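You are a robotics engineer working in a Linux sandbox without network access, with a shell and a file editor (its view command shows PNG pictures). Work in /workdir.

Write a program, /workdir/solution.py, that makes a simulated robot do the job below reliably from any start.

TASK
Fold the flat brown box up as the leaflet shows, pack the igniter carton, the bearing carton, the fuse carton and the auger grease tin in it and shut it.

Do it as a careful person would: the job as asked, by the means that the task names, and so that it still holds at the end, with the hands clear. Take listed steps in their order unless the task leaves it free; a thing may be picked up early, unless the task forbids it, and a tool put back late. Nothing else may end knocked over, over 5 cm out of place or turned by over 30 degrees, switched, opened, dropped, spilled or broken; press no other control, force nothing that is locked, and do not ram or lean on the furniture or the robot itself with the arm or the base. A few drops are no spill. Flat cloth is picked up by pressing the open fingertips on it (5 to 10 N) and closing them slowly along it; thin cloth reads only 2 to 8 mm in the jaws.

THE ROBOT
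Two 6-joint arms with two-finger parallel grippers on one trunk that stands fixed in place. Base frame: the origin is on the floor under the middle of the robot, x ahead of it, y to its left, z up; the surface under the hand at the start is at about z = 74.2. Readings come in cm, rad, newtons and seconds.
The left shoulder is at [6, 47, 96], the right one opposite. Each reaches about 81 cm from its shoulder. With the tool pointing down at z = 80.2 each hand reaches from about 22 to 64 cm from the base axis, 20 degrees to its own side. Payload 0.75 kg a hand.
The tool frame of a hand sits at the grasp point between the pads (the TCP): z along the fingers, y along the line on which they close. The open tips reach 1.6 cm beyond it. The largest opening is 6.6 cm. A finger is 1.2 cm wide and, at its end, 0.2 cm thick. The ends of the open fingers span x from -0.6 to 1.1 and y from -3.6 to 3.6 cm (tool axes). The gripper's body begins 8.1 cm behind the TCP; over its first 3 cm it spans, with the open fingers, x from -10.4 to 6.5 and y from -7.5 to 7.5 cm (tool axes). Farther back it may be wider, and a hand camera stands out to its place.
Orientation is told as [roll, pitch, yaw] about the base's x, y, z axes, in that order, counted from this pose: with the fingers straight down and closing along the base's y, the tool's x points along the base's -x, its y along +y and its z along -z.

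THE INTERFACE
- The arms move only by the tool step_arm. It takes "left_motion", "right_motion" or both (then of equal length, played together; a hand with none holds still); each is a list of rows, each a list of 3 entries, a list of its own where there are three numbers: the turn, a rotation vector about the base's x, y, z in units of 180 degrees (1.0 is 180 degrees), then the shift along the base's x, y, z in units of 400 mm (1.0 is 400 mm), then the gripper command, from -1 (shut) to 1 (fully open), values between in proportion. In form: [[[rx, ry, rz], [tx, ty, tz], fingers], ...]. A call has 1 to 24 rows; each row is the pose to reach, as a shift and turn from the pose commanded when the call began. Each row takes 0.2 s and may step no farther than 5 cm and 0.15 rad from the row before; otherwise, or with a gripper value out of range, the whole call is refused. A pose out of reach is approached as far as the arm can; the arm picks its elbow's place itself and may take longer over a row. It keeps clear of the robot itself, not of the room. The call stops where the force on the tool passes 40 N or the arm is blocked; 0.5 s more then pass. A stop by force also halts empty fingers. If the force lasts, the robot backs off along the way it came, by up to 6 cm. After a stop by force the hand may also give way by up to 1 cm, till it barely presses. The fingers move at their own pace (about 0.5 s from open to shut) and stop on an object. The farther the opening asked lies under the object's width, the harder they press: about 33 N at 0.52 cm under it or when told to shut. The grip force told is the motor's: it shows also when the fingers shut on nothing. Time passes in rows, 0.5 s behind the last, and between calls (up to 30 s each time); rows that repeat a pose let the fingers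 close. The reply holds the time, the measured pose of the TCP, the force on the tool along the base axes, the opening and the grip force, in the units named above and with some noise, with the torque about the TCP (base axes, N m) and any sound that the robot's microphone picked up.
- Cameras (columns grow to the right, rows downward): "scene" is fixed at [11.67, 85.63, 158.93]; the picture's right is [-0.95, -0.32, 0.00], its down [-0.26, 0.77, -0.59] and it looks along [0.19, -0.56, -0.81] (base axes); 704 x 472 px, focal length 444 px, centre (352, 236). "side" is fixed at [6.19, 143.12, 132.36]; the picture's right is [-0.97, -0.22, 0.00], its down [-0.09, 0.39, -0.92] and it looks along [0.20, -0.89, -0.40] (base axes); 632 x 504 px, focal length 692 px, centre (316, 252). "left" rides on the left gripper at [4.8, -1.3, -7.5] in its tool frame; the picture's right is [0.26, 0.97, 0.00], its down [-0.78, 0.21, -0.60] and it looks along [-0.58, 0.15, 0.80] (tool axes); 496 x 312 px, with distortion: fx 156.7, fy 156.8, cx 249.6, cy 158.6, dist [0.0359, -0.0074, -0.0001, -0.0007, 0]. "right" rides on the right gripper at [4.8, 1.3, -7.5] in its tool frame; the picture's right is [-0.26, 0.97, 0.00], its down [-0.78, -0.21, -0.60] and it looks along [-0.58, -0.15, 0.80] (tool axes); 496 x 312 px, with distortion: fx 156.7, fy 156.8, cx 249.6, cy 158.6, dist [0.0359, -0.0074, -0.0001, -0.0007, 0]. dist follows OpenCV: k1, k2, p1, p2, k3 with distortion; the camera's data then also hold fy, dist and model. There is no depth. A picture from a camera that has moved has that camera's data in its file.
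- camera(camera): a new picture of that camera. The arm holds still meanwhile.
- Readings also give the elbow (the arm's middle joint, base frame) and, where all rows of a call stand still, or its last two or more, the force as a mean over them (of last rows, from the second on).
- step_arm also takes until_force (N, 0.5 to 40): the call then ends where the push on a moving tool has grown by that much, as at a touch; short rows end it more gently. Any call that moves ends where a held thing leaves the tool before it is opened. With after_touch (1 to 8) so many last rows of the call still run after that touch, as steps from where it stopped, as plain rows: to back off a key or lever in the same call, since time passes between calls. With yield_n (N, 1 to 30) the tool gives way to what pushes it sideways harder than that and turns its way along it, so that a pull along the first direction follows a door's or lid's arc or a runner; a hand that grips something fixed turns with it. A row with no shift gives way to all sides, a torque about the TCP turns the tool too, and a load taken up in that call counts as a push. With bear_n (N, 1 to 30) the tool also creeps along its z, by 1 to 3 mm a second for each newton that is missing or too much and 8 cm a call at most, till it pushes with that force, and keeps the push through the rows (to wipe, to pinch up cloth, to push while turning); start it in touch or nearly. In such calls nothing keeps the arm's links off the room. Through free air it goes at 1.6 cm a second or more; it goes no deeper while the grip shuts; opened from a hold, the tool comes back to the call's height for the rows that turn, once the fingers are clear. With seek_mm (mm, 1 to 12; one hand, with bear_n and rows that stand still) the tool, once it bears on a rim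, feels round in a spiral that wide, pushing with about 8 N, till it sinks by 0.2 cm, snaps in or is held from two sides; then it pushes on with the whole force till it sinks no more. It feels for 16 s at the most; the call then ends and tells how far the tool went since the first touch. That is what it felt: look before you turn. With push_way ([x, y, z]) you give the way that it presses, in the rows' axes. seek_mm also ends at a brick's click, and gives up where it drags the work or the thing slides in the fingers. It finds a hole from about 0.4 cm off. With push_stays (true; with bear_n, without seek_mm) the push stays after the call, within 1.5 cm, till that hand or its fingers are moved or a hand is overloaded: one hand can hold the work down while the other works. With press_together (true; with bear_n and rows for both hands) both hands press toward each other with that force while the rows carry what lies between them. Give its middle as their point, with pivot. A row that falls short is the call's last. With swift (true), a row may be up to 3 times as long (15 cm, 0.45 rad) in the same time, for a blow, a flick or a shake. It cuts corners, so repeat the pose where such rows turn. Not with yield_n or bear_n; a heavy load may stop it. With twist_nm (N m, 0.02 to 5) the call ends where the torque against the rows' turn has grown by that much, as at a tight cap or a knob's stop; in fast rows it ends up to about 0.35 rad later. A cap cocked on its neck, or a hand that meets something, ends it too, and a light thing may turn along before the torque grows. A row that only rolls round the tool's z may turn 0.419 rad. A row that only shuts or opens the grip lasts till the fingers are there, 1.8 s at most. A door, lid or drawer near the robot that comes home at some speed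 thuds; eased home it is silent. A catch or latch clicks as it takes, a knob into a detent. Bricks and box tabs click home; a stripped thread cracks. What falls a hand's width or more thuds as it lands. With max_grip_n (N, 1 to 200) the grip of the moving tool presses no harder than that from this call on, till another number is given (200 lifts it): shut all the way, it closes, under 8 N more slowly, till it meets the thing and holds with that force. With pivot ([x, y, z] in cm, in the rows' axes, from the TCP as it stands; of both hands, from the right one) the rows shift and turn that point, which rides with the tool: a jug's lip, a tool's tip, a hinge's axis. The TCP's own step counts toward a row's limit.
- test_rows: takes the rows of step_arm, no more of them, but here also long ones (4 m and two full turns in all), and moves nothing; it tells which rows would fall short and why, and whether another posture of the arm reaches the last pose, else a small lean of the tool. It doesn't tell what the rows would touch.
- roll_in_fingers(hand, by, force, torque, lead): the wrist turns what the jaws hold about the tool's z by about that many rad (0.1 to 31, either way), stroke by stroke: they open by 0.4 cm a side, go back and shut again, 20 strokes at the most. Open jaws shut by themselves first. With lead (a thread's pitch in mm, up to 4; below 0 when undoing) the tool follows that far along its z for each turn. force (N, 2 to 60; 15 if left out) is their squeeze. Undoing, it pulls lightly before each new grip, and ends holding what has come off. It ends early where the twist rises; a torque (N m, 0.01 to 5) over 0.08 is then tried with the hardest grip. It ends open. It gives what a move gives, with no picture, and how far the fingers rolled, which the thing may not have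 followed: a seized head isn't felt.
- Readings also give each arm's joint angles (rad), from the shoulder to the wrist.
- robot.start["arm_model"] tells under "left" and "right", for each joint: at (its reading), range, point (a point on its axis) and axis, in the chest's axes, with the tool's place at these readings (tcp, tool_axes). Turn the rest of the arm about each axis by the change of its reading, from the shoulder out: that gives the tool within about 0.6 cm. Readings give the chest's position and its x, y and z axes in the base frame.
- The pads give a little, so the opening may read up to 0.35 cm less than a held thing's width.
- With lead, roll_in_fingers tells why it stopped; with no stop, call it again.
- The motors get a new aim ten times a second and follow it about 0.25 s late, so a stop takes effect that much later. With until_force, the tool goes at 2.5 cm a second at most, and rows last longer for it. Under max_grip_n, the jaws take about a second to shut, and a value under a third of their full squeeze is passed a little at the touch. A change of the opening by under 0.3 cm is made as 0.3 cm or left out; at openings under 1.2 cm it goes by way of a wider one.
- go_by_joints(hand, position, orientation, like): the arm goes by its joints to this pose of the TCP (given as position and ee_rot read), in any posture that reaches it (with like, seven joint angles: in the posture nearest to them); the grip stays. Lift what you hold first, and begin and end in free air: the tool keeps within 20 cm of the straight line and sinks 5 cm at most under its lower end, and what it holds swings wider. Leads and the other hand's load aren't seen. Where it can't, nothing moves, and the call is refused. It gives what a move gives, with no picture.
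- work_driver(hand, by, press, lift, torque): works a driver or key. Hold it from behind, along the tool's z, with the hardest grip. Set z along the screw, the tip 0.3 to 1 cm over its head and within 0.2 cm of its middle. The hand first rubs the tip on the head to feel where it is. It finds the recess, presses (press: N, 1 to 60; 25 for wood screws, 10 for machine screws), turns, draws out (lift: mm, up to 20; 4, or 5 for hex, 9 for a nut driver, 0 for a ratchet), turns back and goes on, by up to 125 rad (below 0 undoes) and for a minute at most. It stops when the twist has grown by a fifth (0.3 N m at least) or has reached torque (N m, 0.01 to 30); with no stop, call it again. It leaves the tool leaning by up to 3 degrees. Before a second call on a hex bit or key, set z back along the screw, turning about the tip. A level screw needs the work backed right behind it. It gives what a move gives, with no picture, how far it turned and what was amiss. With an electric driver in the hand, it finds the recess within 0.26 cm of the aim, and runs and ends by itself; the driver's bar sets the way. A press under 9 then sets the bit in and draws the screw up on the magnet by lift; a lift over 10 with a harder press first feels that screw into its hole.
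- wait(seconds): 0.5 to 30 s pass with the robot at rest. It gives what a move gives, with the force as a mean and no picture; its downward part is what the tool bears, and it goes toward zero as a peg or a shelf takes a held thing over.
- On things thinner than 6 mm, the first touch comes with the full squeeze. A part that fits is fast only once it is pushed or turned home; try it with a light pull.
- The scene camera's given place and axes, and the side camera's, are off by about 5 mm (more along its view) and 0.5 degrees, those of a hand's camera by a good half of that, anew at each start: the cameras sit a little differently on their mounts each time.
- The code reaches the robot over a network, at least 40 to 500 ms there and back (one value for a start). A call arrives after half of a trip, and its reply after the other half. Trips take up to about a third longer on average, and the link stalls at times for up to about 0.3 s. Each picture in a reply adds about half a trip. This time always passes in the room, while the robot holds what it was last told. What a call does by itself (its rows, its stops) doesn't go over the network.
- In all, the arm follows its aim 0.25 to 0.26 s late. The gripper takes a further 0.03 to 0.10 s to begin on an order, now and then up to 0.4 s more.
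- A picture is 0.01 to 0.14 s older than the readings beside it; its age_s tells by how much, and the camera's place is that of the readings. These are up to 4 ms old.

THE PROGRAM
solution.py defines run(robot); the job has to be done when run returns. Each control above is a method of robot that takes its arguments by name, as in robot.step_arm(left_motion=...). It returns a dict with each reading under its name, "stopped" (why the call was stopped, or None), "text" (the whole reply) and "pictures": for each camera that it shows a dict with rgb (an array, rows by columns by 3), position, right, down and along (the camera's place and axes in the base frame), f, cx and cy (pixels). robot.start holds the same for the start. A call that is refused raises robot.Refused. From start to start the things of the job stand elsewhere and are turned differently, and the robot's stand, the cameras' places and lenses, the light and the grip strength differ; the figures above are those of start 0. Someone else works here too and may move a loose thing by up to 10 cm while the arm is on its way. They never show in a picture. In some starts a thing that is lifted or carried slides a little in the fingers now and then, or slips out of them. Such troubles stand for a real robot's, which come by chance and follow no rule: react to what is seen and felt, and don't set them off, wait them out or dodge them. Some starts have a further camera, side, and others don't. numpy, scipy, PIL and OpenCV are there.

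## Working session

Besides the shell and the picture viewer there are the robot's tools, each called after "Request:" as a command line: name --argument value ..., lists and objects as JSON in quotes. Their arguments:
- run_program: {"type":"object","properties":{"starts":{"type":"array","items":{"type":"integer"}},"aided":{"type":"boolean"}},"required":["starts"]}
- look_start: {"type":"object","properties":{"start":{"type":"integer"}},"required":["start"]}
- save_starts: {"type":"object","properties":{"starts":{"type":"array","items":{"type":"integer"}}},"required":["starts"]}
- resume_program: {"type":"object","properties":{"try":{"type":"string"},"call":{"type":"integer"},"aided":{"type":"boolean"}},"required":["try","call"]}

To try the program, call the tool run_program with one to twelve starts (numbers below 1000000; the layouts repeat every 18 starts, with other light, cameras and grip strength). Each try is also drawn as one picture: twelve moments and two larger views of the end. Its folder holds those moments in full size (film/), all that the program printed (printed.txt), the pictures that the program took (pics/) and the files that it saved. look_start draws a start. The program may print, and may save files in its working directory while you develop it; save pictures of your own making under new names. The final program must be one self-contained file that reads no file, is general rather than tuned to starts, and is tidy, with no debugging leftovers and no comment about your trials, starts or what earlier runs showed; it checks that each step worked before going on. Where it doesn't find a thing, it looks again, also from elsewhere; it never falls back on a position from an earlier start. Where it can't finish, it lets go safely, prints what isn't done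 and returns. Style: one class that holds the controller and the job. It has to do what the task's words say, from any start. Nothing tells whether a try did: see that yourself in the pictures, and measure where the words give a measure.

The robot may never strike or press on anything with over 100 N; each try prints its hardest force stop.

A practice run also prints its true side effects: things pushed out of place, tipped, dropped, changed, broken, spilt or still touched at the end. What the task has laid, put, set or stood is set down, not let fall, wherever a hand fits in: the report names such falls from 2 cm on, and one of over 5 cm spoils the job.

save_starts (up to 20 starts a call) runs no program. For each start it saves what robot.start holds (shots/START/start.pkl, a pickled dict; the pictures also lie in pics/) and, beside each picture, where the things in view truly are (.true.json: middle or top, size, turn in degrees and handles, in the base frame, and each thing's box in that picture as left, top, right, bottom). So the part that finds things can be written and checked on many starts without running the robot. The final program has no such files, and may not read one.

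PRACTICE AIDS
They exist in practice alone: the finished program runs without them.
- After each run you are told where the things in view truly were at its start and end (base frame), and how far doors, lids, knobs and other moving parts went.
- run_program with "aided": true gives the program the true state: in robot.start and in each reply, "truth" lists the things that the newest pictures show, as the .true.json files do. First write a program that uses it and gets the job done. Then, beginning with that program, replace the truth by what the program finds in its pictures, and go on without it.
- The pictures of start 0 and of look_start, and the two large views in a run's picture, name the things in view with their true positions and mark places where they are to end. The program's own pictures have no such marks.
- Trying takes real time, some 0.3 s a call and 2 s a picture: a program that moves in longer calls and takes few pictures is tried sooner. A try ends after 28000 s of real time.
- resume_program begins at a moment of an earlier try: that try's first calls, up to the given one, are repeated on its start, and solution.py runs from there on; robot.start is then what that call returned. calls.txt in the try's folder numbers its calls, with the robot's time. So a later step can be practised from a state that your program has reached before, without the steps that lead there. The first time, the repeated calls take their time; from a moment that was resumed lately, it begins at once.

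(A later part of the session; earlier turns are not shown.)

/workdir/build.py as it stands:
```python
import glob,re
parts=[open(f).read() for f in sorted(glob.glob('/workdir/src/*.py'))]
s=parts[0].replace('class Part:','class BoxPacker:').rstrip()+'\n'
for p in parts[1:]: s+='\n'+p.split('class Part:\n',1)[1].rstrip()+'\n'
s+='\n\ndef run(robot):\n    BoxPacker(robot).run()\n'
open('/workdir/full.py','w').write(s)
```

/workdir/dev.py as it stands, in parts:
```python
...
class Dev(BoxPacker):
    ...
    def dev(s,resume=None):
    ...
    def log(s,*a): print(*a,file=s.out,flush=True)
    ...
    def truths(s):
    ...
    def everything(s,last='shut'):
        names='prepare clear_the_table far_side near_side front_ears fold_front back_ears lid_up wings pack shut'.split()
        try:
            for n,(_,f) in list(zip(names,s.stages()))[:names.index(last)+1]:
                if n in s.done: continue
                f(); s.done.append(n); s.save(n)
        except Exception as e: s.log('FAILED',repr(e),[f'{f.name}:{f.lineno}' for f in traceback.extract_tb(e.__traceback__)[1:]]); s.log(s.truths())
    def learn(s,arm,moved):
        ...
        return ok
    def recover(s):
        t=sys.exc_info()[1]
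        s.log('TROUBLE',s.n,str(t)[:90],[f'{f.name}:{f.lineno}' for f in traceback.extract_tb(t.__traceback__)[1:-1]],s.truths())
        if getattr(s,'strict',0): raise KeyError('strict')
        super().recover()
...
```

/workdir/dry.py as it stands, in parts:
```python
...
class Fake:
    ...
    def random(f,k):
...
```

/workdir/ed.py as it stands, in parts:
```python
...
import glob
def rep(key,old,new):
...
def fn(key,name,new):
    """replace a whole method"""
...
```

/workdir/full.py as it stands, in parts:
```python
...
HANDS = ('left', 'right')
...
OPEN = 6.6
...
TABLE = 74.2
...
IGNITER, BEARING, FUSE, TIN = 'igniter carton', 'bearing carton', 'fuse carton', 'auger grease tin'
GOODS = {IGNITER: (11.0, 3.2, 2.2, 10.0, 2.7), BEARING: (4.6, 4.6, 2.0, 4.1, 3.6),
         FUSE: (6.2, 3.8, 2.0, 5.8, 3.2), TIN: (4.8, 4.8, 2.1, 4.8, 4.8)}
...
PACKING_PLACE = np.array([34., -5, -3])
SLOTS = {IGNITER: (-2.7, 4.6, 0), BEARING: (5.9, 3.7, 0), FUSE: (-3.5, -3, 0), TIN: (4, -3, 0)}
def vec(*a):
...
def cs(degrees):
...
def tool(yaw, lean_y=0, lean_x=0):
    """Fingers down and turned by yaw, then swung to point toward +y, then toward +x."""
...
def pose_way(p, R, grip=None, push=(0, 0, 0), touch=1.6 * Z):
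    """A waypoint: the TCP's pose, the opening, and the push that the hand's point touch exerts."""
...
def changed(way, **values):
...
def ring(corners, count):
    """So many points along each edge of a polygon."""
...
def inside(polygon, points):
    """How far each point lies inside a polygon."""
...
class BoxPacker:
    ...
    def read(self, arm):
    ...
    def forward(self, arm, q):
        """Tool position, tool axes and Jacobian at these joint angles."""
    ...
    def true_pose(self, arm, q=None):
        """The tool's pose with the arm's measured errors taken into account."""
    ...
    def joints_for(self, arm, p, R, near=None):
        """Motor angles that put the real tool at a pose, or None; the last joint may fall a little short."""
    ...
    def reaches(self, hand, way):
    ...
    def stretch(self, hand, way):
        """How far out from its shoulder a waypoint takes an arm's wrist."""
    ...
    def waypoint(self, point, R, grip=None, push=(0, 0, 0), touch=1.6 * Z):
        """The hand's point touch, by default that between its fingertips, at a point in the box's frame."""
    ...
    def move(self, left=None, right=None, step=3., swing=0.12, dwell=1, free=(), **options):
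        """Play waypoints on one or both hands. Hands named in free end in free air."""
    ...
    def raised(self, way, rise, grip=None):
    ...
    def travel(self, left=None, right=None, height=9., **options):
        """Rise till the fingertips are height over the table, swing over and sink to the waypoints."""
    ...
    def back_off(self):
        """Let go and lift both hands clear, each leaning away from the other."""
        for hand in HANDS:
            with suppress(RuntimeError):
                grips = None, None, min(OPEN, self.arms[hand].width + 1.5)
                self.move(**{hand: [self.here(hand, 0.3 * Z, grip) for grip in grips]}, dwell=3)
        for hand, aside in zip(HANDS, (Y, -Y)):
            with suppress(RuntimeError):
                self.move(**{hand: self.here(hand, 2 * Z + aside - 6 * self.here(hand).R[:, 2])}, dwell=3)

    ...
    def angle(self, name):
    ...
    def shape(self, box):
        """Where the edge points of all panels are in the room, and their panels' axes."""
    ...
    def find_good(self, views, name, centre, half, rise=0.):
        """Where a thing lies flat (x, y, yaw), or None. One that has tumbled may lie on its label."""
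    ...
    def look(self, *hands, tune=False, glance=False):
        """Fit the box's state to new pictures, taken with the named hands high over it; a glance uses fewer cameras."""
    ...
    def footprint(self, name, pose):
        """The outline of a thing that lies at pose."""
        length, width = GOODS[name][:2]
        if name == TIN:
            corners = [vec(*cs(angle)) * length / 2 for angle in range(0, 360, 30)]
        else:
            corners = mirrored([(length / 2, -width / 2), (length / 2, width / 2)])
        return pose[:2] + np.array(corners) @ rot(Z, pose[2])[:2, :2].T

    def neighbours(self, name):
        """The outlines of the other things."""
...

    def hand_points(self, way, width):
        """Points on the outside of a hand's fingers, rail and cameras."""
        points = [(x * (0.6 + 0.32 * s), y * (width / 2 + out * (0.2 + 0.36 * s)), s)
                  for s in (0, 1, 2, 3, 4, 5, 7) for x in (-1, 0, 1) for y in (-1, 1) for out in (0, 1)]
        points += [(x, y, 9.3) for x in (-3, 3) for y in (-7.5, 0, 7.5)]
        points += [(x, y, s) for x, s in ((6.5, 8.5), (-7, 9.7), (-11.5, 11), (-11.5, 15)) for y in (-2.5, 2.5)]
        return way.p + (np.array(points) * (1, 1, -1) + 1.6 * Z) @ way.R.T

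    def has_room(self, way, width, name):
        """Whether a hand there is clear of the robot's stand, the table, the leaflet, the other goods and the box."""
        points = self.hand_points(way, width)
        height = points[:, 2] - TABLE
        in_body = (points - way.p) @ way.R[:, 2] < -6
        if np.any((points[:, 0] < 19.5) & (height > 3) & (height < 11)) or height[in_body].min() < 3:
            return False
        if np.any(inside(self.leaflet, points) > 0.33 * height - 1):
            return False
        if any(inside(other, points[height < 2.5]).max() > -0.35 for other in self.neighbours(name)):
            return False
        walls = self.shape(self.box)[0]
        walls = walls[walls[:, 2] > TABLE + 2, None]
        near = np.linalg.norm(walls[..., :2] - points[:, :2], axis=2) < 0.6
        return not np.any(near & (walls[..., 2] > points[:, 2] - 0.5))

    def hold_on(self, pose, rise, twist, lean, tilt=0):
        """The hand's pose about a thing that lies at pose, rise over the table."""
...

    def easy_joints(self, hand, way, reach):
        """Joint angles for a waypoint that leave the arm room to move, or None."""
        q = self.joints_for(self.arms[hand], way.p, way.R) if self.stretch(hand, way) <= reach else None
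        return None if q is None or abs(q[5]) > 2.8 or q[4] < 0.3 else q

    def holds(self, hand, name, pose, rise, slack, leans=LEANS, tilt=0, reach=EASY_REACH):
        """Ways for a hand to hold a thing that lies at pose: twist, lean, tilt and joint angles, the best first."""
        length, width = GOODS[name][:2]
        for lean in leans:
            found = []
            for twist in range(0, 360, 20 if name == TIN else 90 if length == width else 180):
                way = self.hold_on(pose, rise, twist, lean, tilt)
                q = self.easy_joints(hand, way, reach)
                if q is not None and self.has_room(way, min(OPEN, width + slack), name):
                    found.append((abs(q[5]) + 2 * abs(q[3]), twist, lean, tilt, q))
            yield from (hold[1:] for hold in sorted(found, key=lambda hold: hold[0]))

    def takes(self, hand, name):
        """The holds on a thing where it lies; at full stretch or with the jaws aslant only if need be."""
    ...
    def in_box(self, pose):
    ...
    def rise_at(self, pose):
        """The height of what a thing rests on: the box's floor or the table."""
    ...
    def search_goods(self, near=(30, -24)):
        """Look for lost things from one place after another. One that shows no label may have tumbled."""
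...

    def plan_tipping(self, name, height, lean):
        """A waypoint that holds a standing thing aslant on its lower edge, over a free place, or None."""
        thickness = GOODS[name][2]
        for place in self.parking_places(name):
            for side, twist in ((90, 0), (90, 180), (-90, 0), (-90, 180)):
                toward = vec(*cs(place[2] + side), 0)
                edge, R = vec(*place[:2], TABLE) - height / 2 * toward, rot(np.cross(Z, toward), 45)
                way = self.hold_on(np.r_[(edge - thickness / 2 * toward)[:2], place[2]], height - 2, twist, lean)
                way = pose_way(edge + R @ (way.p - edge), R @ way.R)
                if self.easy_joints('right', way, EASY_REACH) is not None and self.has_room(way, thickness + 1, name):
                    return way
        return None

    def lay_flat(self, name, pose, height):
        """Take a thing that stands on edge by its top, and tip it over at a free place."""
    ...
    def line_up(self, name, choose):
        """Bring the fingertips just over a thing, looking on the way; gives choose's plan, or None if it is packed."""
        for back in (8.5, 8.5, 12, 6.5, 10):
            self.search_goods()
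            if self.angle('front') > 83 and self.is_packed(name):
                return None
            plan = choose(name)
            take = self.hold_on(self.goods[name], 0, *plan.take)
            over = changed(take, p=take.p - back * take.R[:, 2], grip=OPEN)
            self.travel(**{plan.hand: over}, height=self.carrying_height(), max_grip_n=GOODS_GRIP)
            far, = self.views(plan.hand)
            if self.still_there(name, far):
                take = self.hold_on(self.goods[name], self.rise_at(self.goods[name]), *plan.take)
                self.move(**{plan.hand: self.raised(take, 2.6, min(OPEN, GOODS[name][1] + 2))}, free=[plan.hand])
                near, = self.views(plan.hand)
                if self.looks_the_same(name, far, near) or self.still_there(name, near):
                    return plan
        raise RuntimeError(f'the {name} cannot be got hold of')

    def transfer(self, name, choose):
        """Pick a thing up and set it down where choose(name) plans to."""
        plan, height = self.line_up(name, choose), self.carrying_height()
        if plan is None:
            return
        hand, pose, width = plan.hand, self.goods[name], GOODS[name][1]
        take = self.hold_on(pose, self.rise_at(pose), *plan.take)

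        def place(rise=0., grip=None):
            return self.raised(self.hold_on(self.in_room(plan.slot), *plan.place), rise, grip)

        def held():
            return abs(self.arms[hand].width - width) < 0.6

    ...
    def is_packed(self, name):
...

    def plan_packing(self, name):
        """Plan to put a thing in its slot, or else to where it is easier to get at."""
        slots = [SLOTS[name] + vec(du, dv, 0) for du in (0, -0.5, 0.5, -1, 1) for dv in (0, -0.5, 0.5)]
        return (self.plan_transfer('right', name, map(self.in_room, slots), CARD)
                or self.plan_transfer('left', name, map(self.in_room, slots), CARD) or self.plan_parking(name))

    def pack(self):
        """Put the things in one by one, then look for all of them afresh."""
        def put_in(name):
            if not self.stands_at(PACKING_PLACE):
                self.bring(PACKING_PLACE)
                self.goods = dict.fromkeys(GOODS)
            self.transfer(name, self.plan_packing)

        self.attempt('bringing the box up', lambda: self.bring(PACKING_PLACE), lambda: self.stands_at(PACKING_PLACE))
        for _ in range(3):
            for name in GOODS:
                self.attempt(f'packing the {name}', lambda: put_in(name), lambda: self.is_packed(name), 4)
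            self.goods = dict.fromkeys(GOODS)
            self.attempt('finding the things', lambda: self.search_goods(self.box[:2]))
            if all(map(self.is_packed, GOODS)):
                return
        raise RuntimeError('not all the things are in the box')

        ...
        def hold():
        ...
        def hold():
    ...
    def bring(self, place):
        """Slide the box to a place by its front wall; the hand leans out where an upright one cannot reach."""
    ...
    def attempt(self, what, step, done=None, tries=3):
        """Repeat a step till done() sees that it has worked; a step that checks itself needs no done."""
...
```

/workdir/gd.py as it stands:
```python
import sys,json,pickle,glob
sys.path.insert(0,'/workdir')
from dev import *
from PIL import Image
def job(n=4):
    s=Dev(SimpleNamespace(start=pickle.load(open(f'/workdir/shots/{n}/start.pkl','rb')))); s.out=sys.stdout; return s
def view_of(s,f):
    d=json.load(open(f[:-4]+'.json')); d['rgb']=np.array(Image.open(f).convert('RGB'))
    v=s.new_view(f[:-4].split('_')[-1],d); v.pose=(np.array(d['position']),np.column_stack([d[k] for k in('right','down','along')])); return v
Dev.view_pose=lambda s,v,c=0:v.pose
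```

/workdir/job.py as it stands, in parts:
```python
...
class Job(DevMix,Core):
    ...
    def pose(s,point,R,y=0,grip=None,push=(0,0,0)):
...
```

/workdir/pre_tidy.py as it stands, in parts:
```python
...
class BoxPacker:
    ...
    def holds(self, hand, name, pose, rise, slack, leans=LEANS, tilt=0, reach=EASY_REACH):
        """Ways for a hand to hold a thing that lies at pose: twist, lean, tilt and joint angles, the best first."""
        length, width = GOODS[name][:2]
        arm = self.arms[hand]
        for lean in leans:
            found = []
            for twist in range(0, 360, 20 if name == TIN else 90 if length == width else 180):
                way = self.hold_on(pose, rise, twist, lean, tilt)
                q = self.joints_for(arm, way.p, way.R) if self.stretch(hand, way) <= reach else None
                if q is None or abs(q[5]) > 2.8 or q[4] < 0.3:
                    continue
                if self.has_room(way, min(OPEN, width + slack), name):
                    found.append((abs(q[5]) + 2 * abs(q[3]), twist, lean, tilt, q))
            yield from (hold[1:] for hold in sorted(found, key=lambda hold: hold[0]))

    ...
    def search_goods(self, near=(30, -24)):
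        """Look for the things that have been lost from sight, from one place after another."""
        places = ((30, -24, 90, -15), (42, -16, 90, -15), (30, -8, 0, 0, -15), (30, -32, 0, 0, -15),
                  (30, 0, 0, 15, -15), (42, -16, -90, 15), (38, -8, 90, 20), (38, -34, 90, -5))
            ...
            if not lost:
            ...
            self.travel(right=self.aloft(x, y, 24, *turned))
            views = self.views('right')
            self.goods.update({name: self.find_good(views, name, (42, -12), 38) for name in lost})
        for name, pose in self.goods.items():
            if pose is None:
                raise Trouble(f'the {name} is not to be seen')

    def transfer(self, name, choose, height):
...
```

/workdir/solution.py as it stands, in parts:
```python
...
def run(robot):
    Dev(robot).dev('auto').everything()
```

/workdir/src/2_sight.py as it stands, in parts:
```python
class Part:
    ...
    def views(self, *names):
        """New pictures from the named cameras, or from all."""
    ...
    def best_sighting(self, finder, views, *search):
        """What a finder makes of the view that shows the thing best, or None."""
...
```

```bash
cd /workdir && cat > e1.py <<'EOF'
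from ed import *
fn('3','inspect','''
    def inspect(self, name, x, y):
        """Look as straight down as the arm allows on a thing that has tumbled; lay it flat if it stands on edge."""
        ways = [pose_way(eye - R @ self.cameras['right'].place, R, OPEN)
                for eye in np.linspace((max(x, 27), y, TABLE + 27), (30, -24, TABLE + 27), 12)
                for R in (tool(90, -15), tool(0, 0, -15), tool(-90, 15), tool(-120, 15, 10))]
        self.travel(right=next((way for way in ways if self.reaches('right', way)), ways[-1]))
        body = self.best_sighting(self.bodies, self.views('right'), name, (x, y), 10, 0, 1.8)
        if body is not None and body[3] > GOODS[name][2]:
            self.lay_flat(name, body[:3], body[3])
        elif body is not None:
            self.goods[name] = body[:3]
''')
EOF
python3 e1.py && python3 build.py && cat > t.py <<'EOF'
from gd import *
s=job()
class Stop(Exception): pass
def tr(right=None,**k): s.w=right; raise Stop
s.travel=tr
for y in range(-42,12,6):
    o=[]
    for x in range(24,62,6):
        try: s.inspect(FUSE,x,y)
        except Stop: e=s.w.p+s.w.R@s.cameras['right'].place; o.append('%2.0f/%4.0f/%2.0f'%(np.hypot(e[0]-x,e[1]-y),np.degrees(np.arctan2(-s.w.R[1,0],-s.w.R[0,0])),s.hand_points(s.w,6.6)[:,0].min()))
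    print('%3d'%y,*o,round(s.w.p[2]-TABLE))
EOF
python3 t.py; cat > shim.py <<'EOF'
import sys; sys.path.insert(0,'/workdir')
from dev import *
def run(robot):
    Dev(robot).dev('auto').everything()
EOF
sed "s/everything()/everything('clear_the_table')/" shim.py > solution.py; ls runs/083_start138/ runs/079_start110 | tr '\n' ' '
```

```text
-42  3/  90/21  0/  90/24  0/  90/30  0/  90/36  0/  90/42  0/  90/48  0/  90/54 19
-36  3/  90/21  0/  90/24  0/  90/30  0/  90/36  0/  90/42  0/  90/48  0/ -90/51 19
-30  3/  90/21  0/  90/24  0/  90/30  0/  90/36  0/  90/42  0/  90/48  0/ -90/51 19
-24  3/  90/21  0/  90/24  0/  90/30  0/  90/36  0/  90/42  0/  90/48  0/ -90/51 19
-18  3/  90/21  0/  90/24  0/  90/30  0/  90/36  0/  90/42  0/ -90/45  0/ -90/51 19
-12  3/  90/21  0/  90/24  0/  90/30  0/  90/36  0/ -90/39  0/ -90/45  0/-118/48 18
 -6  3/  90/21  0/  90/24  0/  90/30  0/ -90/33  0/ -90/39  0/ -90/45  3/-118/46 18
  0  3/  -0/25  0/  -0/28  0/ -90/27  0/ -90/33  0/ -90/39  3/ -90/43  7/-118/43 18
  6  3/ -90/18  0/ -90/21  0/ -90/27  0/ -90/33  3/ -90/38  7/ -90/41 12/ -90/43 19
runs/079_start110: calls.txt film film.png log.txt pics printed.txt sig_12.json solution.py state_12.pkl texts.txt  runs/083_start138/: calls.txt film film.png free.txt log.txt pics printed.txt sig_12.json solution.py state_12.pkl texts.txt 
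```

```bash
cd /workdir && cat > tshim.py <<'EOF'
import sys; sys.path.insert(0,'/workdir')
from dev import *
def run(robot):
    s=Dev(robot); near=robot.start['right_position'][2]<85
    s.dev(('083_start138',12) if near else ('079_start110',12))
    for a in s.arms.values():
        s.read(a); a.goal=a.q; p,R=s.forward(a,a.q)[:2]; a.aim=(p+(0 if near else 1)*Z,R); a.doubt[:6,:6]+=np.diag([1.]*3+[.001]*3)
    s.goods=dict.fromkeys(GOODS); s.back_off()
    s.everything('clear_the_table'); s.log(s.goods,s.tumbled,{n:(s.seen[n]['centre'],s.seen[n]['yaw'],s.seen[n]['tilt']) for n in GOODS})
EOF
cp tshim.py solution.py
```

```text
(no output)
```

Request:
resume_program --try "083_start138" --call 31 --aided true

```text
start 138: the program ran to its end; ended at 128 s after 32 calls; force stops 0; side effects: none; picture: runs/084_start138/film.png
truly, at the start (base frame, cm): flat brown box middle [40.1, 10.2, 74.3], turned 23.0 degrees; igniter carton middle [37.2, -23.3, 75.3], turned -79.0 degrees; flat brown box inside top [40.0, 10.4, 74.5], turned 23.0 degrees; bearing carton middle [52.7, -25.2, 75.2], turned -90.0 degrees; fuse carton middle [48.3, -16.1, 75.2], turned 92.0 degrees; auger grease tin middle [49.2, -38.7, 75.3], turned -178.0 degrees; flat brown box left side middle [28.5, 5.3, 74.3], turned to 0.0 degrees (shut 90.0, open 0.0); flat brown box left back ear middle [23.9, 15.9, 74.3], turned to 0.0 degrees (shut 90.0, open 0.0); flat brown box left front ear middle [33.1, -5.5, 74.3], turned to -0.0 degrees (shut 90.0, open 0.0); flat brown box back wall middle [35.5, 20.9, 74.3], turned to -0.0 degrees (shut 90.0, open 0.0); flat brown box front wall middle [44.6, -0.4, 74.3], turned to -0.0 degrees (shut 90.0, open 0.0); flat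 brown box inner wall middle [46.8, -5.5, 74.3], turned to -0.0 degrees (shut 90.0, open 0.0); flat brown box left lid wing middle [20.3, 26.9, 74.3], turned to 0.0 degrees (shut 90.0, open 0.0); flat brown box wall top middle [45.7, -3.0, 74.3], turned to -0.0 degrees (shut 90.0, open 0.0); flat brown box lid middle [31.1, 31.1, 74.3], turned to -0.0 degrees (shut 90.0, open 0.0); flat brown box right side middle [51.7, 15.2, 74.3], turned to 0.0 degrees (shut 90.0, open 0.0)
truly, at the end (base frame, cm): flat brown box middle [40.1, 10.2, 74.3], turned 23.0 degrees; igniter carton middle [30.3, -23.1, 75.3], turned -1.0 degrees; flat brown box inside top [40.0, 10.4, 74.5], turned 23.0 degrees; bearing carton middle [52.7, -25.2, 75.2], turned -90.0 degrees; fuse carton middle [27.0, -29.6, 75.2], turned 179.0 degrees; auger grease tin middle [49.2, -38.7, 75.3], turned -178.0 degrees; flat brown box left front ear middle [33.1, -5.5, 74.3], turned to -0.0 degrees (shut 90.0, open 0.0); flat brown box back wall middle [35.5, 20.9, 74.3], turned to -0.0 degrees (shut 90.0, open 0.0); flat brown box inner wall middle [46.8, -5.5, 74.3], turned to -0.0 degrees (shut 90.0, open 0.0); flat brown box left back ear middle [23.9, 15.9, 74.3], turned to 0.0 degrees (shut 90.0, open 0.0); flat brown box lid middle [31.1, 31.1, 74.3], turned to -0.0 degrees (shut 90.0, open 0.0); flat brown box left lid wing middle [20.3, 26.9, 74.3], turned to 0.0 degrees (shut 90.0, open 0.0); flat brown box wall top middle [45.7, -3.0, 74.3], turned to -0.0 degrees (shut 90.0, open 0.0); flat brown box front wall middle [44.6, -0.4, 74.3], turned to -0.0 degrees (shut 90.0, open 0.0); flat brown box left side middle [28.5, 5.3, 74.3], turned to 0.0 degrees (shut 90.0, open 0.0); flat brown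 box right back ear middle [47.1, 25.8, 74.3], turned to 0.0 degrees (shut 90.0, open 0.0)
truly, parts that move: flat brown box left side turns from 90 (shut) to 0 (open) degrees: 0 at the start, 0 to 0 on the way, 0 at the end; flat brown box left back ear turns from 90 (shut) to 0 (open) degrees: 0 at the start, 0 to 0 on the way, 0 at the end; flat brown box left front ear turns from 90 (shut) to 0 (open) degrees: -0 at the start, -0 to -0 on the way, -0 at the end; flat brown box back wall turns from 90 (shut) to 0 (open) degrees: -0 at the start, -0 to -0 on the way, -0 at the end; flat brown box front wall turns from 90 (shut) to 0 (open) degrees: -0 at the start, -0 to -0 on the way, -0 at the end; flat brown box inner wall turns from 90 (shut) to 0 (open) degrees: -0 at the start, -0 to -0 on the way, -0 at the end; flat brown box left lid wing turns from 90 (shut) to 0 (open) degrees: 0 at the start, 0 to 0 on the way, 0 at the end; flat brown box wall top turns from 90 (shut) to 0 (open) degrees: -0 at the start, -0 to -0 on the way, -0 at the end
```

Request:
resume_program --try "079_start110" --call 37 --aided true

```text
start 110: the program ran to its end; ended at 193 s after 68 calls; force stops 0; side effects: none; picture: runs/085_start110/film.png
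truly, at the start (base frame, cm): flat brown box middle [34.2, 27.7, 74.3], turned 4.0 degrees; igniter carton middle [37.6, -15.4, 75.3], turned 122.0 degrees; flat brown box inside top [34.2, 27.9, 74.5], turned 4.0 degrees; bearing carton middle [24.6, -11.0, 75.2], turned -21.0 degrees; fuse carton middle [25.6, 0.9, 75.2], turned 69.0 degrees; auger grease tin middle [44.5, 2.8, 75.3], turned 21.0 degrees; flat brown box right side middle [46.8, 28.5, 74.3], turned to 0.0 degrees (shut 90.0, open 0.0); flat brown box back wall middle [33.5, 39.3, 74.3], turned to -0.0 degrees (shut 90.0, open 0.0); flat brown box front wall middle [34.9, 16.1, 74.3], turned to -0.0 degrees (shut 90.0, open 0.0); flat brown box right back ear middle [46.1, 40.0, 74.3], turned to 0.0 degrees (shut 90.0, open 0.0); flat brown box inner wall middle [35.3, 10.6, 74.3], turned to 0.0 degrees (shut 90.0, open 0.0); flat brown box right front ear middle [47.5, 16.8, 74.3], turned to -0.0 degrees (shut 90.0, open 0.0); flat brown box wall top middle [35.1, 13.3, 74.3], turned to -0.0 degrees (shut 90.0, open 0.0); flat brown box left side middle [21.6, 26.9, 74.3], turned to 0.0 degrees (shut 90.0, open 0.0); box leaflet middle [60.0, 43.4, 87.5], turned -87.0 degrees; flat brown box left back ear middle [20.9, 38.5, 74.3], turned to 0.0 degrees (shut 90.0, open 0.0)
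truly, at the end (base frame, cm): flat brown box middle [34.2, 27.7, 74.3], turned 4.0 degrees; igniter carton middle [26.5, -22.4, 75.3], turned 1.0 degrees; flat brown box inside top [34.2, 27.9, 74.5], turned 4.0 degrees; bearing carton middle [26.5, -28.5, 75.2], turned -90.0 degrees; fuse carton middle [36.5, -23.0, 75.2], turned 90.0 degrees; auger grease tin middle [33.5, -31.3, 75.3], turned -124.0 degrees; flat brown box left front ear middle [22.3, 15.2, 74.3], turned to -0.0 degrees (shut 90.0, open 0.0); flat brown box left side middle [21.6, 26.9, 74.3], turned to 0.0 degrees (shut 90.0, open 0.0); flat brown box front wall middle [34.9, 16.1, 74.3], turned to -0.0 degrees (shut 90.0, open 0.0); flat brown box wall top middle [35.1, 13.3, 74.3], turned to -0.0 degrees (shut 90.0, open 0.0); flat brown box inner wall middle [35.3, 10.6, 74.3], turned to 0.0 degrees (shut 90.0, open 0.0); flat brown box left back ear middle [20.9, 38.5, 74.3], turned to 0.0 degrees (shut 90.0, open 0.0); flat brown box back wall middle [33.5, 39.3, 74.3], turned to -0.0 degrees (shut 90.0, open 0.0)
truly, parts that move: flat brown box right side turns from 90 (shut) to 0 (open) degrees: 0 at the start, 0 to 0 on the way, 0 at the end; flat brown box back wall turns from 90 (shut) to 0 (open) degrees: -0 at the start, -0 to -0 on the way, -0 at the end; flat brown box front wall turns from 90 (shut) to 0 (open) degrees: -0 at the start, -0 to -0 on the way, -0 at the end; flat brown box right back ear turns from 90 (shut) to 0 (open) degrees: 0 at the start, 0 to 0 on the way, 0 at the end; flat brown box inner wall turns from 90 (shut) to 0 (open) degrees: 0 at the start, 0 to 0 on the way, 0 at the end; flat brown box right front ear turns from 90 (shut) to 0 (open) degrees: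 -0 at the start, -0 to -0 on the way, -0 at the end; flat brown box wall top turns from 90 (shut) to 0 (open) degrees: -0 at the start, -0 to -0 on the way, -0 at the end; flat brown box left side turns from 90 (shut) to 0 (open) degrees: 0 at the start, 0 to 0 on the way, 0 at the end
```

```bash
cd /workdir && for d in $(ls -d runs/08[45]_*); do cat $d/log.txt | cut -c1-900; cat $d/printed.txt | tail -5; done
```

```text
== clear_the_table saved 44 clock None real 65
{'igniter carton': array([ 29.98, -23.12, 180.  ]), 'bearing carton': array([ 52.96, -25.1 ,  90.  ]), 'fuse carton': array([ 27.04, -29.78, 180.  ]), 'auger grease tin': array([ 49.33, -38.57, 135.  ])} {'fuse carton'} {'igniter carton': ([30.3, -23.1, 75.3], -1.0, 0), 'bearing carton': ([52.7, -25.2, 75.2], -90.0, 0), 'fuse carton': ([27.0, -29.6, 75.2], 179.0, 0), 'auger grease tin': ([49.2, -38.7, 75.3], -178.0, 0)}
== clear_the_table saved 80 clock None real 122
{'igniter carton': array([ 27.1 , -22.62,   0.81]), 'bearing carton': array([ 26.82, -28.76,  90.  ]), 'fuse carton': array([ 36.94, -23.14,  90.  ]), 'auger grease tin': array([ 34.21, -31.15,  45.  ])} {'igniter carton'} {'igniter carton': ([26.5, -22.4, 75.3], 1.0, 180), 'bearing carton': ([26.5, -28.5, 75.2], -90.0, 0), 'fuse carton': ([36.5, -23.0, 75.2], 90.0, 0), 'auger grease tin': ([33.5, -31.3, 75.3], -124.0, 0)}
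```

```bash
cd /workdir && cat > tshim.py <<'EOF'
import sys; sys.path.insert(0,'/workdir')
from dev import *
SEED,N=1,10
def truth(s,n):
    t=s.seen[n]; return '%s %s uv%s yaw%d tilt%d n%d'%(n[:4],t['centre'],s.in_box(vec(*t['centre'][:2],0))[:2].round(1),t['yaw'],t['tilt'],t['n'])
def toss(s,name,g):
    s.search_goods(); pose=s.goods[name]; w=GOODS[name][1]
    take=s.hold_on(pose,s.rise_at(pose),*s.takes('right',name)[0][:3])
    s.travel(right=s.raised(take,2.6,min(OPEN,w+2)),max_grip_n=9); s.move(right=take,step=1.5,free=['right']); s.move(right=s.raised(take,0,0),dwell=7)
    while True:
        kind=g.choice(['table','wall','box']); v={'table':g.uniform(-26,-17),'wall':g.uniform(-11,-7),'box':g.uniform(-6,0)}[kind]
        tilt=g.uniform(45,60) if kind=='table' else g.uniform(0,10) if kind=='wall' else g.uniform(30,55)
        way=s.waypoint((g.uniform(-5,6),v,6.5 if kind=='table' else 8.5),tool(g.uniform(-30,30)*(1+2*(kind=='wall')),tilt))
        if s.reaches('right',way): break
    s.goods[name]=None
    try:
        s.travel(right=way,height=9); s.move(right=s.raised(way,0,OPEN),dwell=3)
    except RuntimeError: pass
    s.back_off(); s.look(*HANDS); s.log('TOSS',s.n,kind,round(tilt),truth(s,name))
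def run(robot):
    s=Dev(robot).dev('auto'); g=np.random.default_rng(SEED); s.bring(PACKING_PLACE); s.goods=dict.fromkeys(GOODS)
    for k in range(N):
        name=list(GOODS)[(k+SEED)%4]
        try:
            toss(s,name,g); s.attempt('packing',lambda:s.transfer(name,s.plan_packing),lambda:s.is_packed(name),4)
            s.log('  OK',s.n,truth(s,name),s.goods[name],s.tumbled)
        except Exception as e:
            s.log('FAILED',s.n,repr(e),[f'{f.name}:{f.lineno}' for f in traceback.extract_tb(e.__traceback__)[1:]],truth(s,name)); return
    s.everything(); s.log(*[truth(s,n) for n in GOODS],sep='\n') if 0 else s.log([truth(s,n) for n in GOODS])
EOF
cp tshim.py solution.py; grep -h "wings saved" runs/083_start1{27,30,34,40,33}/log.txt
```

```text
== wings saved 540 clock None real 986
== wings saved 536 clock None real 1159
== wings saved 529 clock None real 928
== wings saved 569 clock None real 982
== wings saved 584 clock None real 1034
```

Request:
resume_program --try "083_start127" --call 540 --aided true

```text
start 127: the program ran to its end; ended at 884 s after 49 calls; force stops 0; side effects: bearing carton was let fall 4 cm into its place; picture: runs/086_start127/film.png
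truly, at the start (base frame, cm): flat brown box middle [43.3, 11.5, 74.3], turned 9.0 degrees; igniter carton middle [39.8, -28.2, 75.3], turned 156.0 degrees; flat brown box inside top [43.2, 11.7, 74.5], turned 9.0 degrees; bearing carton middle [59.5, -22.8, 75.2], turned 119.0 degrees; fuse carton middle [44.1, -19.2, 75.2], turned -176.0 degrees; auger grease tin middle [36.7, -40.7, 75.3], turned -98.0 degrees; flat brown box left front ear middle [32.8, -2.1, 74.3], turned to -0.0 degrees (shut 90.0, open 0.0); flat brown box left side middle [30.8, 9.5, 74.3], turned to 0.0 degrees (shut 90.0, open 0.0); flat brown box front wall middle [45.2, 0.1, 74.3], turned to -0.0 degrees (shut 90.0, open 0.0); flat brown box wall top middle [45.6, -2.7, 74.3], turned to -0.0 degrees (shut 90.0, open 0.0); flat brown box inner wall middle [46.1, -5.4, 74.3], turned to 0.0 degrees (shut 90.0, open 0.0); flat brown box left back ear middle [28.9, 20.9, 74.3], turned to 0.0 degrees (shut 90.0, open 0.0); flat brown box back wall middle [41.3, 23.0, 74.3], turned to -0.0 degrees (shut 90.0, open 0.0); flat brown box right front ear middle [57.6, 2.0, 74.3], turned to -0.0 degrees (shut 90.0, open 0.0); flat brown box right side middle [55.7, 13.6, 74.3], turned to 0.0 degrees (shut 90.0, open 0.0); flat brown box right back ear middle [53.8, 25.0, 74.3], turned to 0.0 degrees (shut 90.0, open 0.0)
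truly, at the end (base frame, cm): flat brown box middle [34.0, -3.9, 74.3], turned -3.0 degrees; igniter carton middle [39.8, -28.2, 75.3], turned 156.0 degrees; flat brown box inside top [34.1, -3.7, 74.5], turned -3.0 degrees; bearing carton middle [30.0, -16.7, 76.5], turned 172.0 degrees; fuse carton middle [27.2, -22.5, 75.2], turned -180.0 degrees; auger grease tin middle [36.7, -40.7, 75.3], turned -98.0 degrees; flat brown box wall top middle [33.6, -12.7, 79.3], turned to 79.2 degrees (shut 90.0, open 0.0); flat brown box lid flap middle [35.4, 23.3, 88.9], turned to 59.0 degrees (shut 90.0, open 0.0); flat brown box inner wall middle [33.6, -12.3, 77.0], turned to 99.8 degrees (shut 90.0, open 0.0); flat brown box front wall middle [33.6, -13.1, 76.8], turned to 89.5 degrees (shut 90.0, open 0.0); flat brown box left side middle [23.9, -3.4, 76.8], turned to 90.3 degrees (shut 90.0, open 0.0); flat brown box right side middle [44.2, -4.4, 76.8], turned to 89.7 degrees (shut 90.0, open 0.0); flat brown box lid middle [35.0, 16.6, 81.8], turned to 8.4 degrees (shut 90.0, open 0.0); flat brown box left lid wing middle [25.5, 16.2, 83.5], turned to 96.2 degrees (shut 90.0, open 0.0); flat brown box left back ear middle [27.1, 5.4, 76.8], turned to 87.6 degrees (shut 90.0, open 0.0); flat brown box right lid wing middle [44.5, 15.3, 83.5], turned to 95.1 degrees (shut 90.0, open 0.0)
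truly, parts that move: flat brown box left front ear turns from 90 (shut) to 0 (open) degrees: -0 at the start, -45.7 to 157.7 on the way, 89.6 at the end; flat brown box left side turns from 90 (shut) to 0 (open) degrees: 0 at the start, 0 to 151 on the way, 90.3 at the end; flat brown box front wall turns from 90 (shut) to 0 (open) degrees: -0 at the start, -0 to 90.4 on the way, 89.5 at the end; flat brown box wall top turns from 90 (shut) to 0 (open) degrees: -0 at the start, -0 to 97.6 on the way, 79.2 at the end; flat brown box inner wall turns from 90 (shut) to 0 (open) degrees: 0 at the start, 0 to 110.1 on the way, 99.8 at the end; flat brown box left back ear turns from 90 (shut) to 0 (open) degrees: 0 at the start, -45.6 to 163.1 on the way, 87.6 at the end; flat brown box back wall turns from 90 (shut) to 0 (open) degrees: -0 at the start, -0.4 to 90.5 on the way, 27.9 at the end; flat brown box right front ear turns from 90 (shut) to 0 (open) degrees: -0 at the start, -35 to 157.8 on the way, 89.6 at the end
```

```bash
cd /workdir && cat runs/086_*/log.txt | grep -v '^#' | cut -c1-330; tail -5 runs/086_*/printed.txt
```

```text
resume ('083_start127', 540) 0.0
TOSS 570 wall 3 bear [30.0, -16.7, 76.5] uv[ -3.3 -12.9] yaw172 tilt90 n570
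FAILED 589 ValueError('zero-size array to reduction operation maximum which has no identity') ['attempt:1753', '<lambda>:25', 'transfer:1078', 'line_up:1060', 'search_goods:983', 'inspect:995', 'lay_flat:1015', 'holds:930', 'has_room:904', '<genexpr>:904', '_amax:43'] bear [30.0, -16.7, 76.5] uv[ -3.3 -12.9] yaw172 tilt90 n589
```

```bash
cd /workdir && python3 - <<'EOF'
from ed import *
rep('3','inside(other, points[height < 2.5]).max() > -0.35 for','np.any(inside(other, points[height < 2.5]) > -0.35) for')
EOF
python3 build.py
```

```text
(no output)
```

Request:
resume_program --try "083_start127" --call 540 --aided true

```text
start 127: the program ran to its end; ended at 1144 s after 192 calls; force stops 0; side effects: spare fuses was dropped, not set down; fuse carton was let fall 7 cm into its place; picture: runs/087_start127/film.png
truly, at the start (base frame, cm): flat brown box middle [43.3, 11.5, 74.3], turned 9.0 degrees; igniter carton middle [39.8, -28.2, 75.3], turned 156.0 degrees; flat brown box inside top [43.2, 11.7, 74.5], turned 9.0 degrees; bearing carton middle [59.5, -22.8, 75.2], turned 119.0 degrees; fuse carton middle [44.1, -19.2, 75.2], turned -176.0 degrees; auger grease tin middle [36.7, -40.7, 75.3], turned -98.0 degrees; flat brown box left front ear middle [32.8, -2.1, 74.3], turned to -0.0 degrees (shut 90.0, open 0.0); flat brown box left side middle [30.8, 9.5, 74.3], turned to 0.0 degrees (shut 90.0, open 0.0); flat brown box front wall middle [45.2, 0.1, 74.3], turned to -0.0 degrees (shut 90.0, open 0.0); flat brown box wall top middle [45.6, -2.7, 74.3], turned to -0.0 degrees (shut 90.0, open 0.0); flat brown box inner wall middle [46.1, -5.4, 74.3], turned to 0.0 degrees (shut 90.0, open 0.0); flat brown box left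 back ear middle [28.9, 20.9, 74.3], turned to 0.0 degrees (shut 90.0, open 0.0); flat brown box back wall middle [41.3, 23.0, 74.3], turned to -0.0 degrees (shut 90.0, open 0.0); flat brown box right front ear middle [57.6, 2.0, 74.3], turned to -0.0 degrees (shut 90.0, open 0.0); flat brown box right side middle [55.7, 13.6, 74.3], turned to 0.0 degrees (shut 90.0, open 0.0); flat brown box right back ear middle [53.8, 25.0, 74.3], turned to 0.0 degrees (shut 90.0, open 0.0)
truly, at the end (base frame, cm): flat brown box middle [34.4, -3.6, 74.3], turned -3.0 degrees; igniter carton middle [39.8, -28.2, 75.3], turned 156.0 degrees; flat brown box inside top [34.4, -3.4, 74.5], turned -3.0 degrees; bearing carton middle [41.1, -0.3, 75.5], turned -93.0 degrees; fuse carton middle [31.8, -14.6, 76.1], turned 179.0 degrees; auger grease tin middle [36.7, -40.7, 75.3], turned -98.0 degrees; flat brown box lid flap middle [35.8, 23.7, 88.8], turned to 59.0 degrees (shut 90.0, open 0.0); flat brown box wall top middle [33.9, -12.4, 79.3], turned to 79.6 degrees (shut 90.0, open 0.0); flat brown box inner wall middle [33.9, -12.0, 77.0], turned to 99.4 degrees (shut 90.0, open 0.0); flat brown box front wall middle [33.9, -12.7, 76.8], turned to 89.5 degrees (shut 90.0, open 0.0); flat brown box lid middle [35.5, 16.9, 81.7], turned to 8.2 degrees (shut 90.0, open 0.0); flat brown box left lid wing middle [25.9, 16.6, 83.5], turned to 96.2 degrees (shut 90.0, open 0.0); flat brown box left side middle [24.3, -3.0, 76.8], turned to 90.3 degrees (shut 90.0, open 0.0); flat brown box right side middle [44.5, -4.1, 76.8], turned to 89.7 degrees (shut 90.0, open 0.0); flat brown box right lid wing middle [44.9, 15.6, 83.5], turned to 95.1 degrees (shut 90.0, open 0.0); flat brown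 box left back ear middle [27.5, 5.8, 76.8], turned to 87.6 degrees (shut 90.0, open 0.0)
truly, parts that move: flat brown box left front ear turns from 90 (shut) to 0 (open) degrees: -0 at the start, -0 to -0 on the way, -0 at the end; flat brown box left side turns from 90 (shut) to 0 (open) degrees: 0 at the start, 0 to 90.3 on the way, 90.3 at the end; flat brown box front wall turns from 90 (shut) to 0 (open) degrees: -0 at the start, -0 to 89.6 on the way, 89.5 at the end; flat brown box wall top turns from 90 (shut) to 0 (open) degrees: -0 at the start, -0 to 80 on the way, 79.6 at the end; flat brown box inner wall turns from 90 (shut) to 0 (open) degrees: 0 at the start, 0 to 100.4 on the way, 99.4 at the end; flat brown box left back ear turns from 90 (shut) to 0 (open) degrees: 0 at the start, 0 to 87.7 on the way, 87.6 at the end; flat brown box back wall turns from 90 (shut) to 0 (open) degrees: -0 at the start, -0 to 28.3 on the way, 27.8 at the end; flat brown box right front ear turns from 90 (shut) to 0 (open) degrees: -0 at the start, -0 to -0 on the way, -0 at the end
```

```bash
cd /workdir && cat runs/087_*/log.txt | grep -v '^#' | cut -c1-300; tail -5 runs/087_*/printed.txt
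```

```text
resume ('083_start127', 540) 0.0
TOSS 570 wall 3 bear [30.0, -19.2, 76.3] uv[ -3.2 -15.4] yaw172 tilt145 n570
  OK 606 bear [41.1, -0.3, 75.5] uv[6.7 4.2] yaw-93 tilt180 n606 [ 41.24  -0.46 176.19] {'bearing carton'}
TOSS 620 wall 8 fuse [31.8, -14.6, 76.1] uv[ -1.9 -11.1] yaw179 tilt90 n620
TROUBLE 639 the fuse carton cannot be laid flat ['<lambda>:25', 'transfer:1078', 'line_up:1060', 'search_goods:983', 'inspect:995'] x=34.4 y=-3.6 yaw=-2.93 FW=89.5 WT=79.6 IW=99.4 BW=27.8 L=8.2 LF=59 fS=89.7 fFE=89.6 fBE=87.9 fW=95.1 nS=90.3 nFE=89.6 nBE=87.6 nW=96.2
TROUBLE 667 the fuse carton cannot be laid flat ['<lambda>:25', 'transfer:1078', 'line_up:1060', 'search_goods:983', 'inspect:995'] x=34.4 y=-3.6 yaw=-2.93 FW=89.5 WT=79.6 IW=99.4 BW=27.8 L=8.2 LF=59 fS=89.7 fFE=89.6 fBE=87.9 fW=95.1 nS=90.3 nFE=89.6 nBE=87.6 nW=96.2
TROUBLE 695 the fuse carton cannot be laid flat ['<lambda>:25', 'transfer:1078', 'line_up:1060', 'search_goods:983', 'inspect:995'] x=34.4 y=-3.6 yaw=-2.93 FW=89.5 WT=79.6 IW=99.4 BW=27.8 L=8.2 LF=59 fS=89.7 fFE=89.6 fBE=87.9 fW=95.1 nS=90.3 nFE=89.6 nBE=87.6 nW=96.2
TROUBLE 723 the fuse carton cannot be laid flat ['<lambda>:25', 'transfer:1078', 'line_up:1060', 'search_goods:983', 'inspect:995'] x=34.4 y=-3.6 yaw=-2.93 FW=89.5 WT=79.6 IW=99.4 BW=27.8 L=8.2 LF=59 fS=89.7 fFE=89.6 fBE=87.9 fW=95.1 nS=90.3 nFE=89.6 nBE=87.6 nW=96.2
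FAILED 732 RuntimeError('packing did not succeed') ['attempt:1759'] fuse [31.8, -14.6, 76.1] uv[ -1.9 -11.1] yaw179 tilt90 n732
```

```bash
cd /workdir && rm -rf src_087 && cp -r src src_087 && cat runs/083_*/free.txt | awk '{print $3}' | python3 -c "
import sys,numpy as np; a=np.loadtxt(sys.stdin); print(np.percentile(a,[1,5,50,95,99]))" && cat > e1.py <<'EOF'
from ed import *
fn('3','plan_tipping','')
fn('3','lay_flat','''
    def room_at(self, name, pose):
        """How far a thing at pose would be from the box's walls, the other things and the table's edge."""
        outline = self.footprint(name, pose)
        points = np.vstack([self.walls()[:, :2]] + [ring(other, 9) for other in self.neighbours(name) + [self.leaflet]])
        return min(-inside(outline, points).max(), inside(self.table, outline).min(), 2)

    def pull_clear(self, name, pose):
        """Draw a thing by its top toward free room. That lays it flat if it leans or stands on edge."""
        ways = [vec(*cs(pose[2] + angle), 0) for angle in (90, -90, 45, -45, 135, -135, 0, 180)]
        way = max(ways, key=lambda way: self.room_at(name, pose + 1.7 * way) + self.room_at(name, pose + 3.5 * way))
        holds = [(hand, hold[:2]) for hand in HANDS[::-1] for hold in self.holds(hand, name, pose, 5, -3)]
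        if not holds:
            raise RuntimeError(f'the {name} is out of reach')
        (hand, hold), self.goods[name] = holds[0], None

        def finger(level, drawn=0.2):
            return changed(self.hold_on(pose + drawn * way, level, *hold), grip=0)

        self.travel(**{hand: finger(7)})
        for level in np.arange(6, 0.6, -0.4):
            self.move(**{hand: finger(level)}, dwell=0)
            if self.true_pose(self.arms[hand])[0][2] > finger(level).p[2] + 0.7:
                break
        self.move(**{hand: finger(level, 4.2)}, step=0.5)
        self.move(**{hand: finger(8, 4.2)})
        if hand == 'left':
            self.look('left')
''')
fn('3','easy_joints','')
rep('3','''        length, width = GOODS[name][:2]
        for lean in leans:''','''        length, width = GOODS[name][:2]
        arm = self.arms[hand]
        for lean in leans:''')
rep('3','''                q = self.easy_joints(hand, way, reach)
                if q is not None and self.has_room(way, min(OPEN, width + slack), name):
''','''                q = self.joints_for(arm, way.p, way.R) if self.stretch(hand, way) <= reach else None
                if q is None or abs(q[5]) > 2.8 or q[4] < 0.3:
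                    continue
                if self.has_room(way, min(OPEN, width + slack), name):
''')
rep('3','''    def hand_points(''','''    def walls(self):
        """The points on the box's edges that stand up from the table."""
        points = self.shape(self.box)[0]
        return points[points[:, 2] > TABLE + 2]

    def hand_points(''')
rep('3','''        walls = self.shape(self.box)[0]
        walls = walls[walls[:, 2] > TABLE + 2, None]
''','''        walls = self.walls()[:, None]
''')
rep('3','''        """Look as straight down as the arm allows on a thing that has tumbled; lay it flat if it stands on edge."""''',
'''        """Look as straight down as the arm allows on a thing that has tumbled, and pull it if it doesn't lie flat."""''')
rep('3','''        body = self.best_sighting(self.bodies, self.views('right'), name, (x, y), 10, 0, 1.8)
        if body is not None and body[3] > GOODS[name][2]:
            self.lay_flat(name, body[:3], body[3])
        elif body is not None:
            self.goods[name] = body[:3]
''','''        views = self.views('right')
        self.goods[name] = self.find_good(views, name, (x, y), 12)
        body = self.best_sighting(self.bodies, views, name, (x, y), 12, 0, 4)
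        if self.goods[name] is None and body is not None:
            self.pull_clear(name, body[:3])
''')
rep('3','''            if self.angle('front') > 83 and self.is_packed(name):
                return None
            plan = choose(name)
''','''            if self.angle('front') > 83 and self.is_in_slot(name):
                return None
            plan = choose(name)
            if plan is None:
                break
''')
rep('3','''        raise RuntimeError(f'the {name} cannot be got hold of')
''','''        self.search_goods()
        self.pull_clear(name, self.goods[name])
        raise RuntimeError(f'the {name} could not be got hold of')
''')
rep('3','''        if plan is None:
            raise RuntimeError(f'the {name} cannot be set aside')
''','')
rep('3','''    def plan_packing(''','''    def is_in_slot(self, name):
        if not self.is_packed(name):
            return False
        length, width = GOODS[name][:2]
        du, dv, turned = self.in_box(self.goods[name]) - SLOTS[name]
        return abs(du) < 2 and abs(dv) < 1.7 and (length == width or abs(cs(turned)[1]) < 0.4)

    def plan_packing(''')
rep('3','''                self.attempt(f'packing the {name}', lambda: put_in(name), lambda: self.is_packed(name), 4)
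''','''                with suppress(RuntimeError):
                    self.attempt(f'packing the {name}', lambda: put_in(name), lambda: self.is_in_slot(name), 4)
''')
EOF
python3 e1.py && python3 build.py && awk 'length>120' full.py; sed -i 's/lambda:s.is_packed(name),4/lambda:s.is_in_slot(name),4/' tshim.py; cp tshim.py solution.py; python3 - <<'EOF'
s=open('/workdir/dev.py').read()
s=s.replace("    def recover(s):","""    def pull_clear(s,name,pose):
        f=lambda:[s.seen[name][k] for k in('centre','yaw','tilt','n')] if name in s.seen else ''
        s.log('   >> PULL',s.n,name,pose,f()); super().pull_clear(name,pose); s.log('   >>   ->',s.n,f())
    def recover(s):""")
s=s.replace("traceback.extract_tb(t.__traceback__)[1:-1]],s.truths())","traceback.extract_tb(t.__traceback__)[1:-1]],s.truths()[:90])")
open('/workdir/dev.py','w').write(s)
EOF
```

```text
[-0.66   -0.3725  0.02    0.39    1.1195]
```

Request:
resume_program --try "083_start127" --call 540 --aided true

```text
start 127: the program ran to its end; ended at 1311 s after 293 calls; force stops 0; side effects: none; picture: runs/088_start127/film.png
truly, at the start (base frame, cm): flat brown box middle [43.3, 11.5, 74.3], turned 9.0 degrees; igniter carton middle [39.8, -28.2, 75.3], turned 156.0 degrees; flat brown box inside top [43.2, 11.7, 74.5], turned 9.0 degrees; bearing carton middle [59.5, -22.8, 75.2], turned 119.0 degrees; fuse carton middle [44.1, -19.2, 75.2], turned -176.0 degrees; auger grease tin middle [36.7, -40.7, 75.3], turned -98.0 degrees; flat brown box left front ear middle [32.8, -2.1, 74.3], turned to -0.0 degrees (shut 90.0, open 0.0); flat brown box left side middle [30.8, 9.5, 74.3], turned to 0.0 degrees (shut 90.0, open 0.0); flat brown box front wall middle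 [45.2, 0.1, 74.3], turned to -0.0 degrees (shut 90.0, open 0.0); flat brown box wall top middle [45.6, -2.7, 74.3], turned to -0.0 degrees (shut 90.0, open 0.0); flat brown box inner wall middle [46.1, -5.4, 74.3], turned to 0.0 degrees (shut 90.0, open 0.0); flat brown box left back ear middle [28.9, 20.9, 74.3], turned to 0.0 degrees (shut 90.0, open 0.0); flat brown box back wall middle [41.3, 23.0, 74.3], turned to -0.0 degrees (shut 90.0, open 0.0); flat brown box right front ear middle [57.6, 2.0, 74.3], turned to -0.0 degrees (shut 90.0, open 0.0); flat brown box right side middle [55.7, 13.6, 74.3], turned to 0.0 degrees (shut 90.0, open 0.0); flat brown box right back ear middle [53.8, 25.0, 74.3], turned to 0.0 degrees (shut 90.0, open 0.0)
truly, at the end (base frame, cm): flat brown box middle [34.2, -3.8, 74.3], turned -3.0 degrees; igniter carton middle [39.8, -28.2, 75.3], turned 156.0 degrees; flat brown box inside top [34.2, -3.6, 74.5], turned -3.0 degrees; bearing carton middle [40.0, -0.3, 75.5], turned 177.0 degrees; fuse carton middle [27.2, -22.5, 75.2], turned -180.0 degrees; auger grease tin middle [36.7, -40.7, 75.3], turned -98.0 degrees; flat brown box right back ear middle [42.1, 4.7, 76.8], turned to 87.9 degrees (shut 90.0, open 0.0); flat brown box right side middle [44.3, -4.4, 76.8], turned to 89.7 degrees (shut 90.0, open 0.0); flat brown box back wall middle [34.8, 7.5, 75.5], turned to 27.7 degrees (shut 90.0, open 0.0); flat brown box wall top middle [33.7, -12.7, 79.3], turned to 79.7 degrees (shut 90.0, open 0.0); flat brown box lid flap middle [35.8, 23.5, 88.8], turned to 59.0 degrees (shut 90.0, open 0.0); flat brown box inner wall middle [33.7, -12.3, 77.0], turned to 99.3 degrees (shut 90.0, open 0.0); flat brown box right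 lid wing middle [44.8, 15.3, 83.4], turned to 95.1 degrees (shut 90.0, open 0.0); flat brown box left back ear middle [27.3, 5.5, 76.8], turned to 87.6 degrees (shut 90.0, open 0.0); flat brown box front wall middle [33.6, -13.0, 76.8], turned to 89.5 degrees (shut 90.0, open 0.0); flat brown box lid middle [35.4, 16.7, 81.7], turned to 8.1 degrees (shut 90.0, open 0.0)
truly, parts that move: flat brown box left front ear turns from 90 (shut) to 0 (open) degrees: -0 at the start, -0 to -0 on the way, -0 at the end; flat brown box left side turns from 90 (shut) to 0 (open) degrees: 0 at the start, 0 to 90.3 on the way, 90.3 at the end; flat brown box front wall turns from 90 (shut) to 0 (open) degrees: -0 at the start, -0 to 89.6 on the way, 89.5 at the end; flat brown box wall top turns from 90 (shut) to 0 (open) degrees: -0 at the start, -0 to 80.1 on the way, 79.7 at the end; flat brown box inner wall turns from 90 (shut) to 0 (open) degrees: 0 at the start, 0 to 100.3 on the way, 99.3 at the end; flat brown box left back ear turns from 90 (shut) to 0 (open) degrees: 0 at the start, 0 to 87.7 on the way, 87.6 at the end; flat brown box back wall turns from 90 (shut) to 0 (open) degrees: -0 at the start, -0 to 28.3 on the way, 27.7 at the end; flat brown box right front ear turns from 90 (shut) to 0 (open) degrees: -0 at the start, -0 to -0 on the way, -0 at the end
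```

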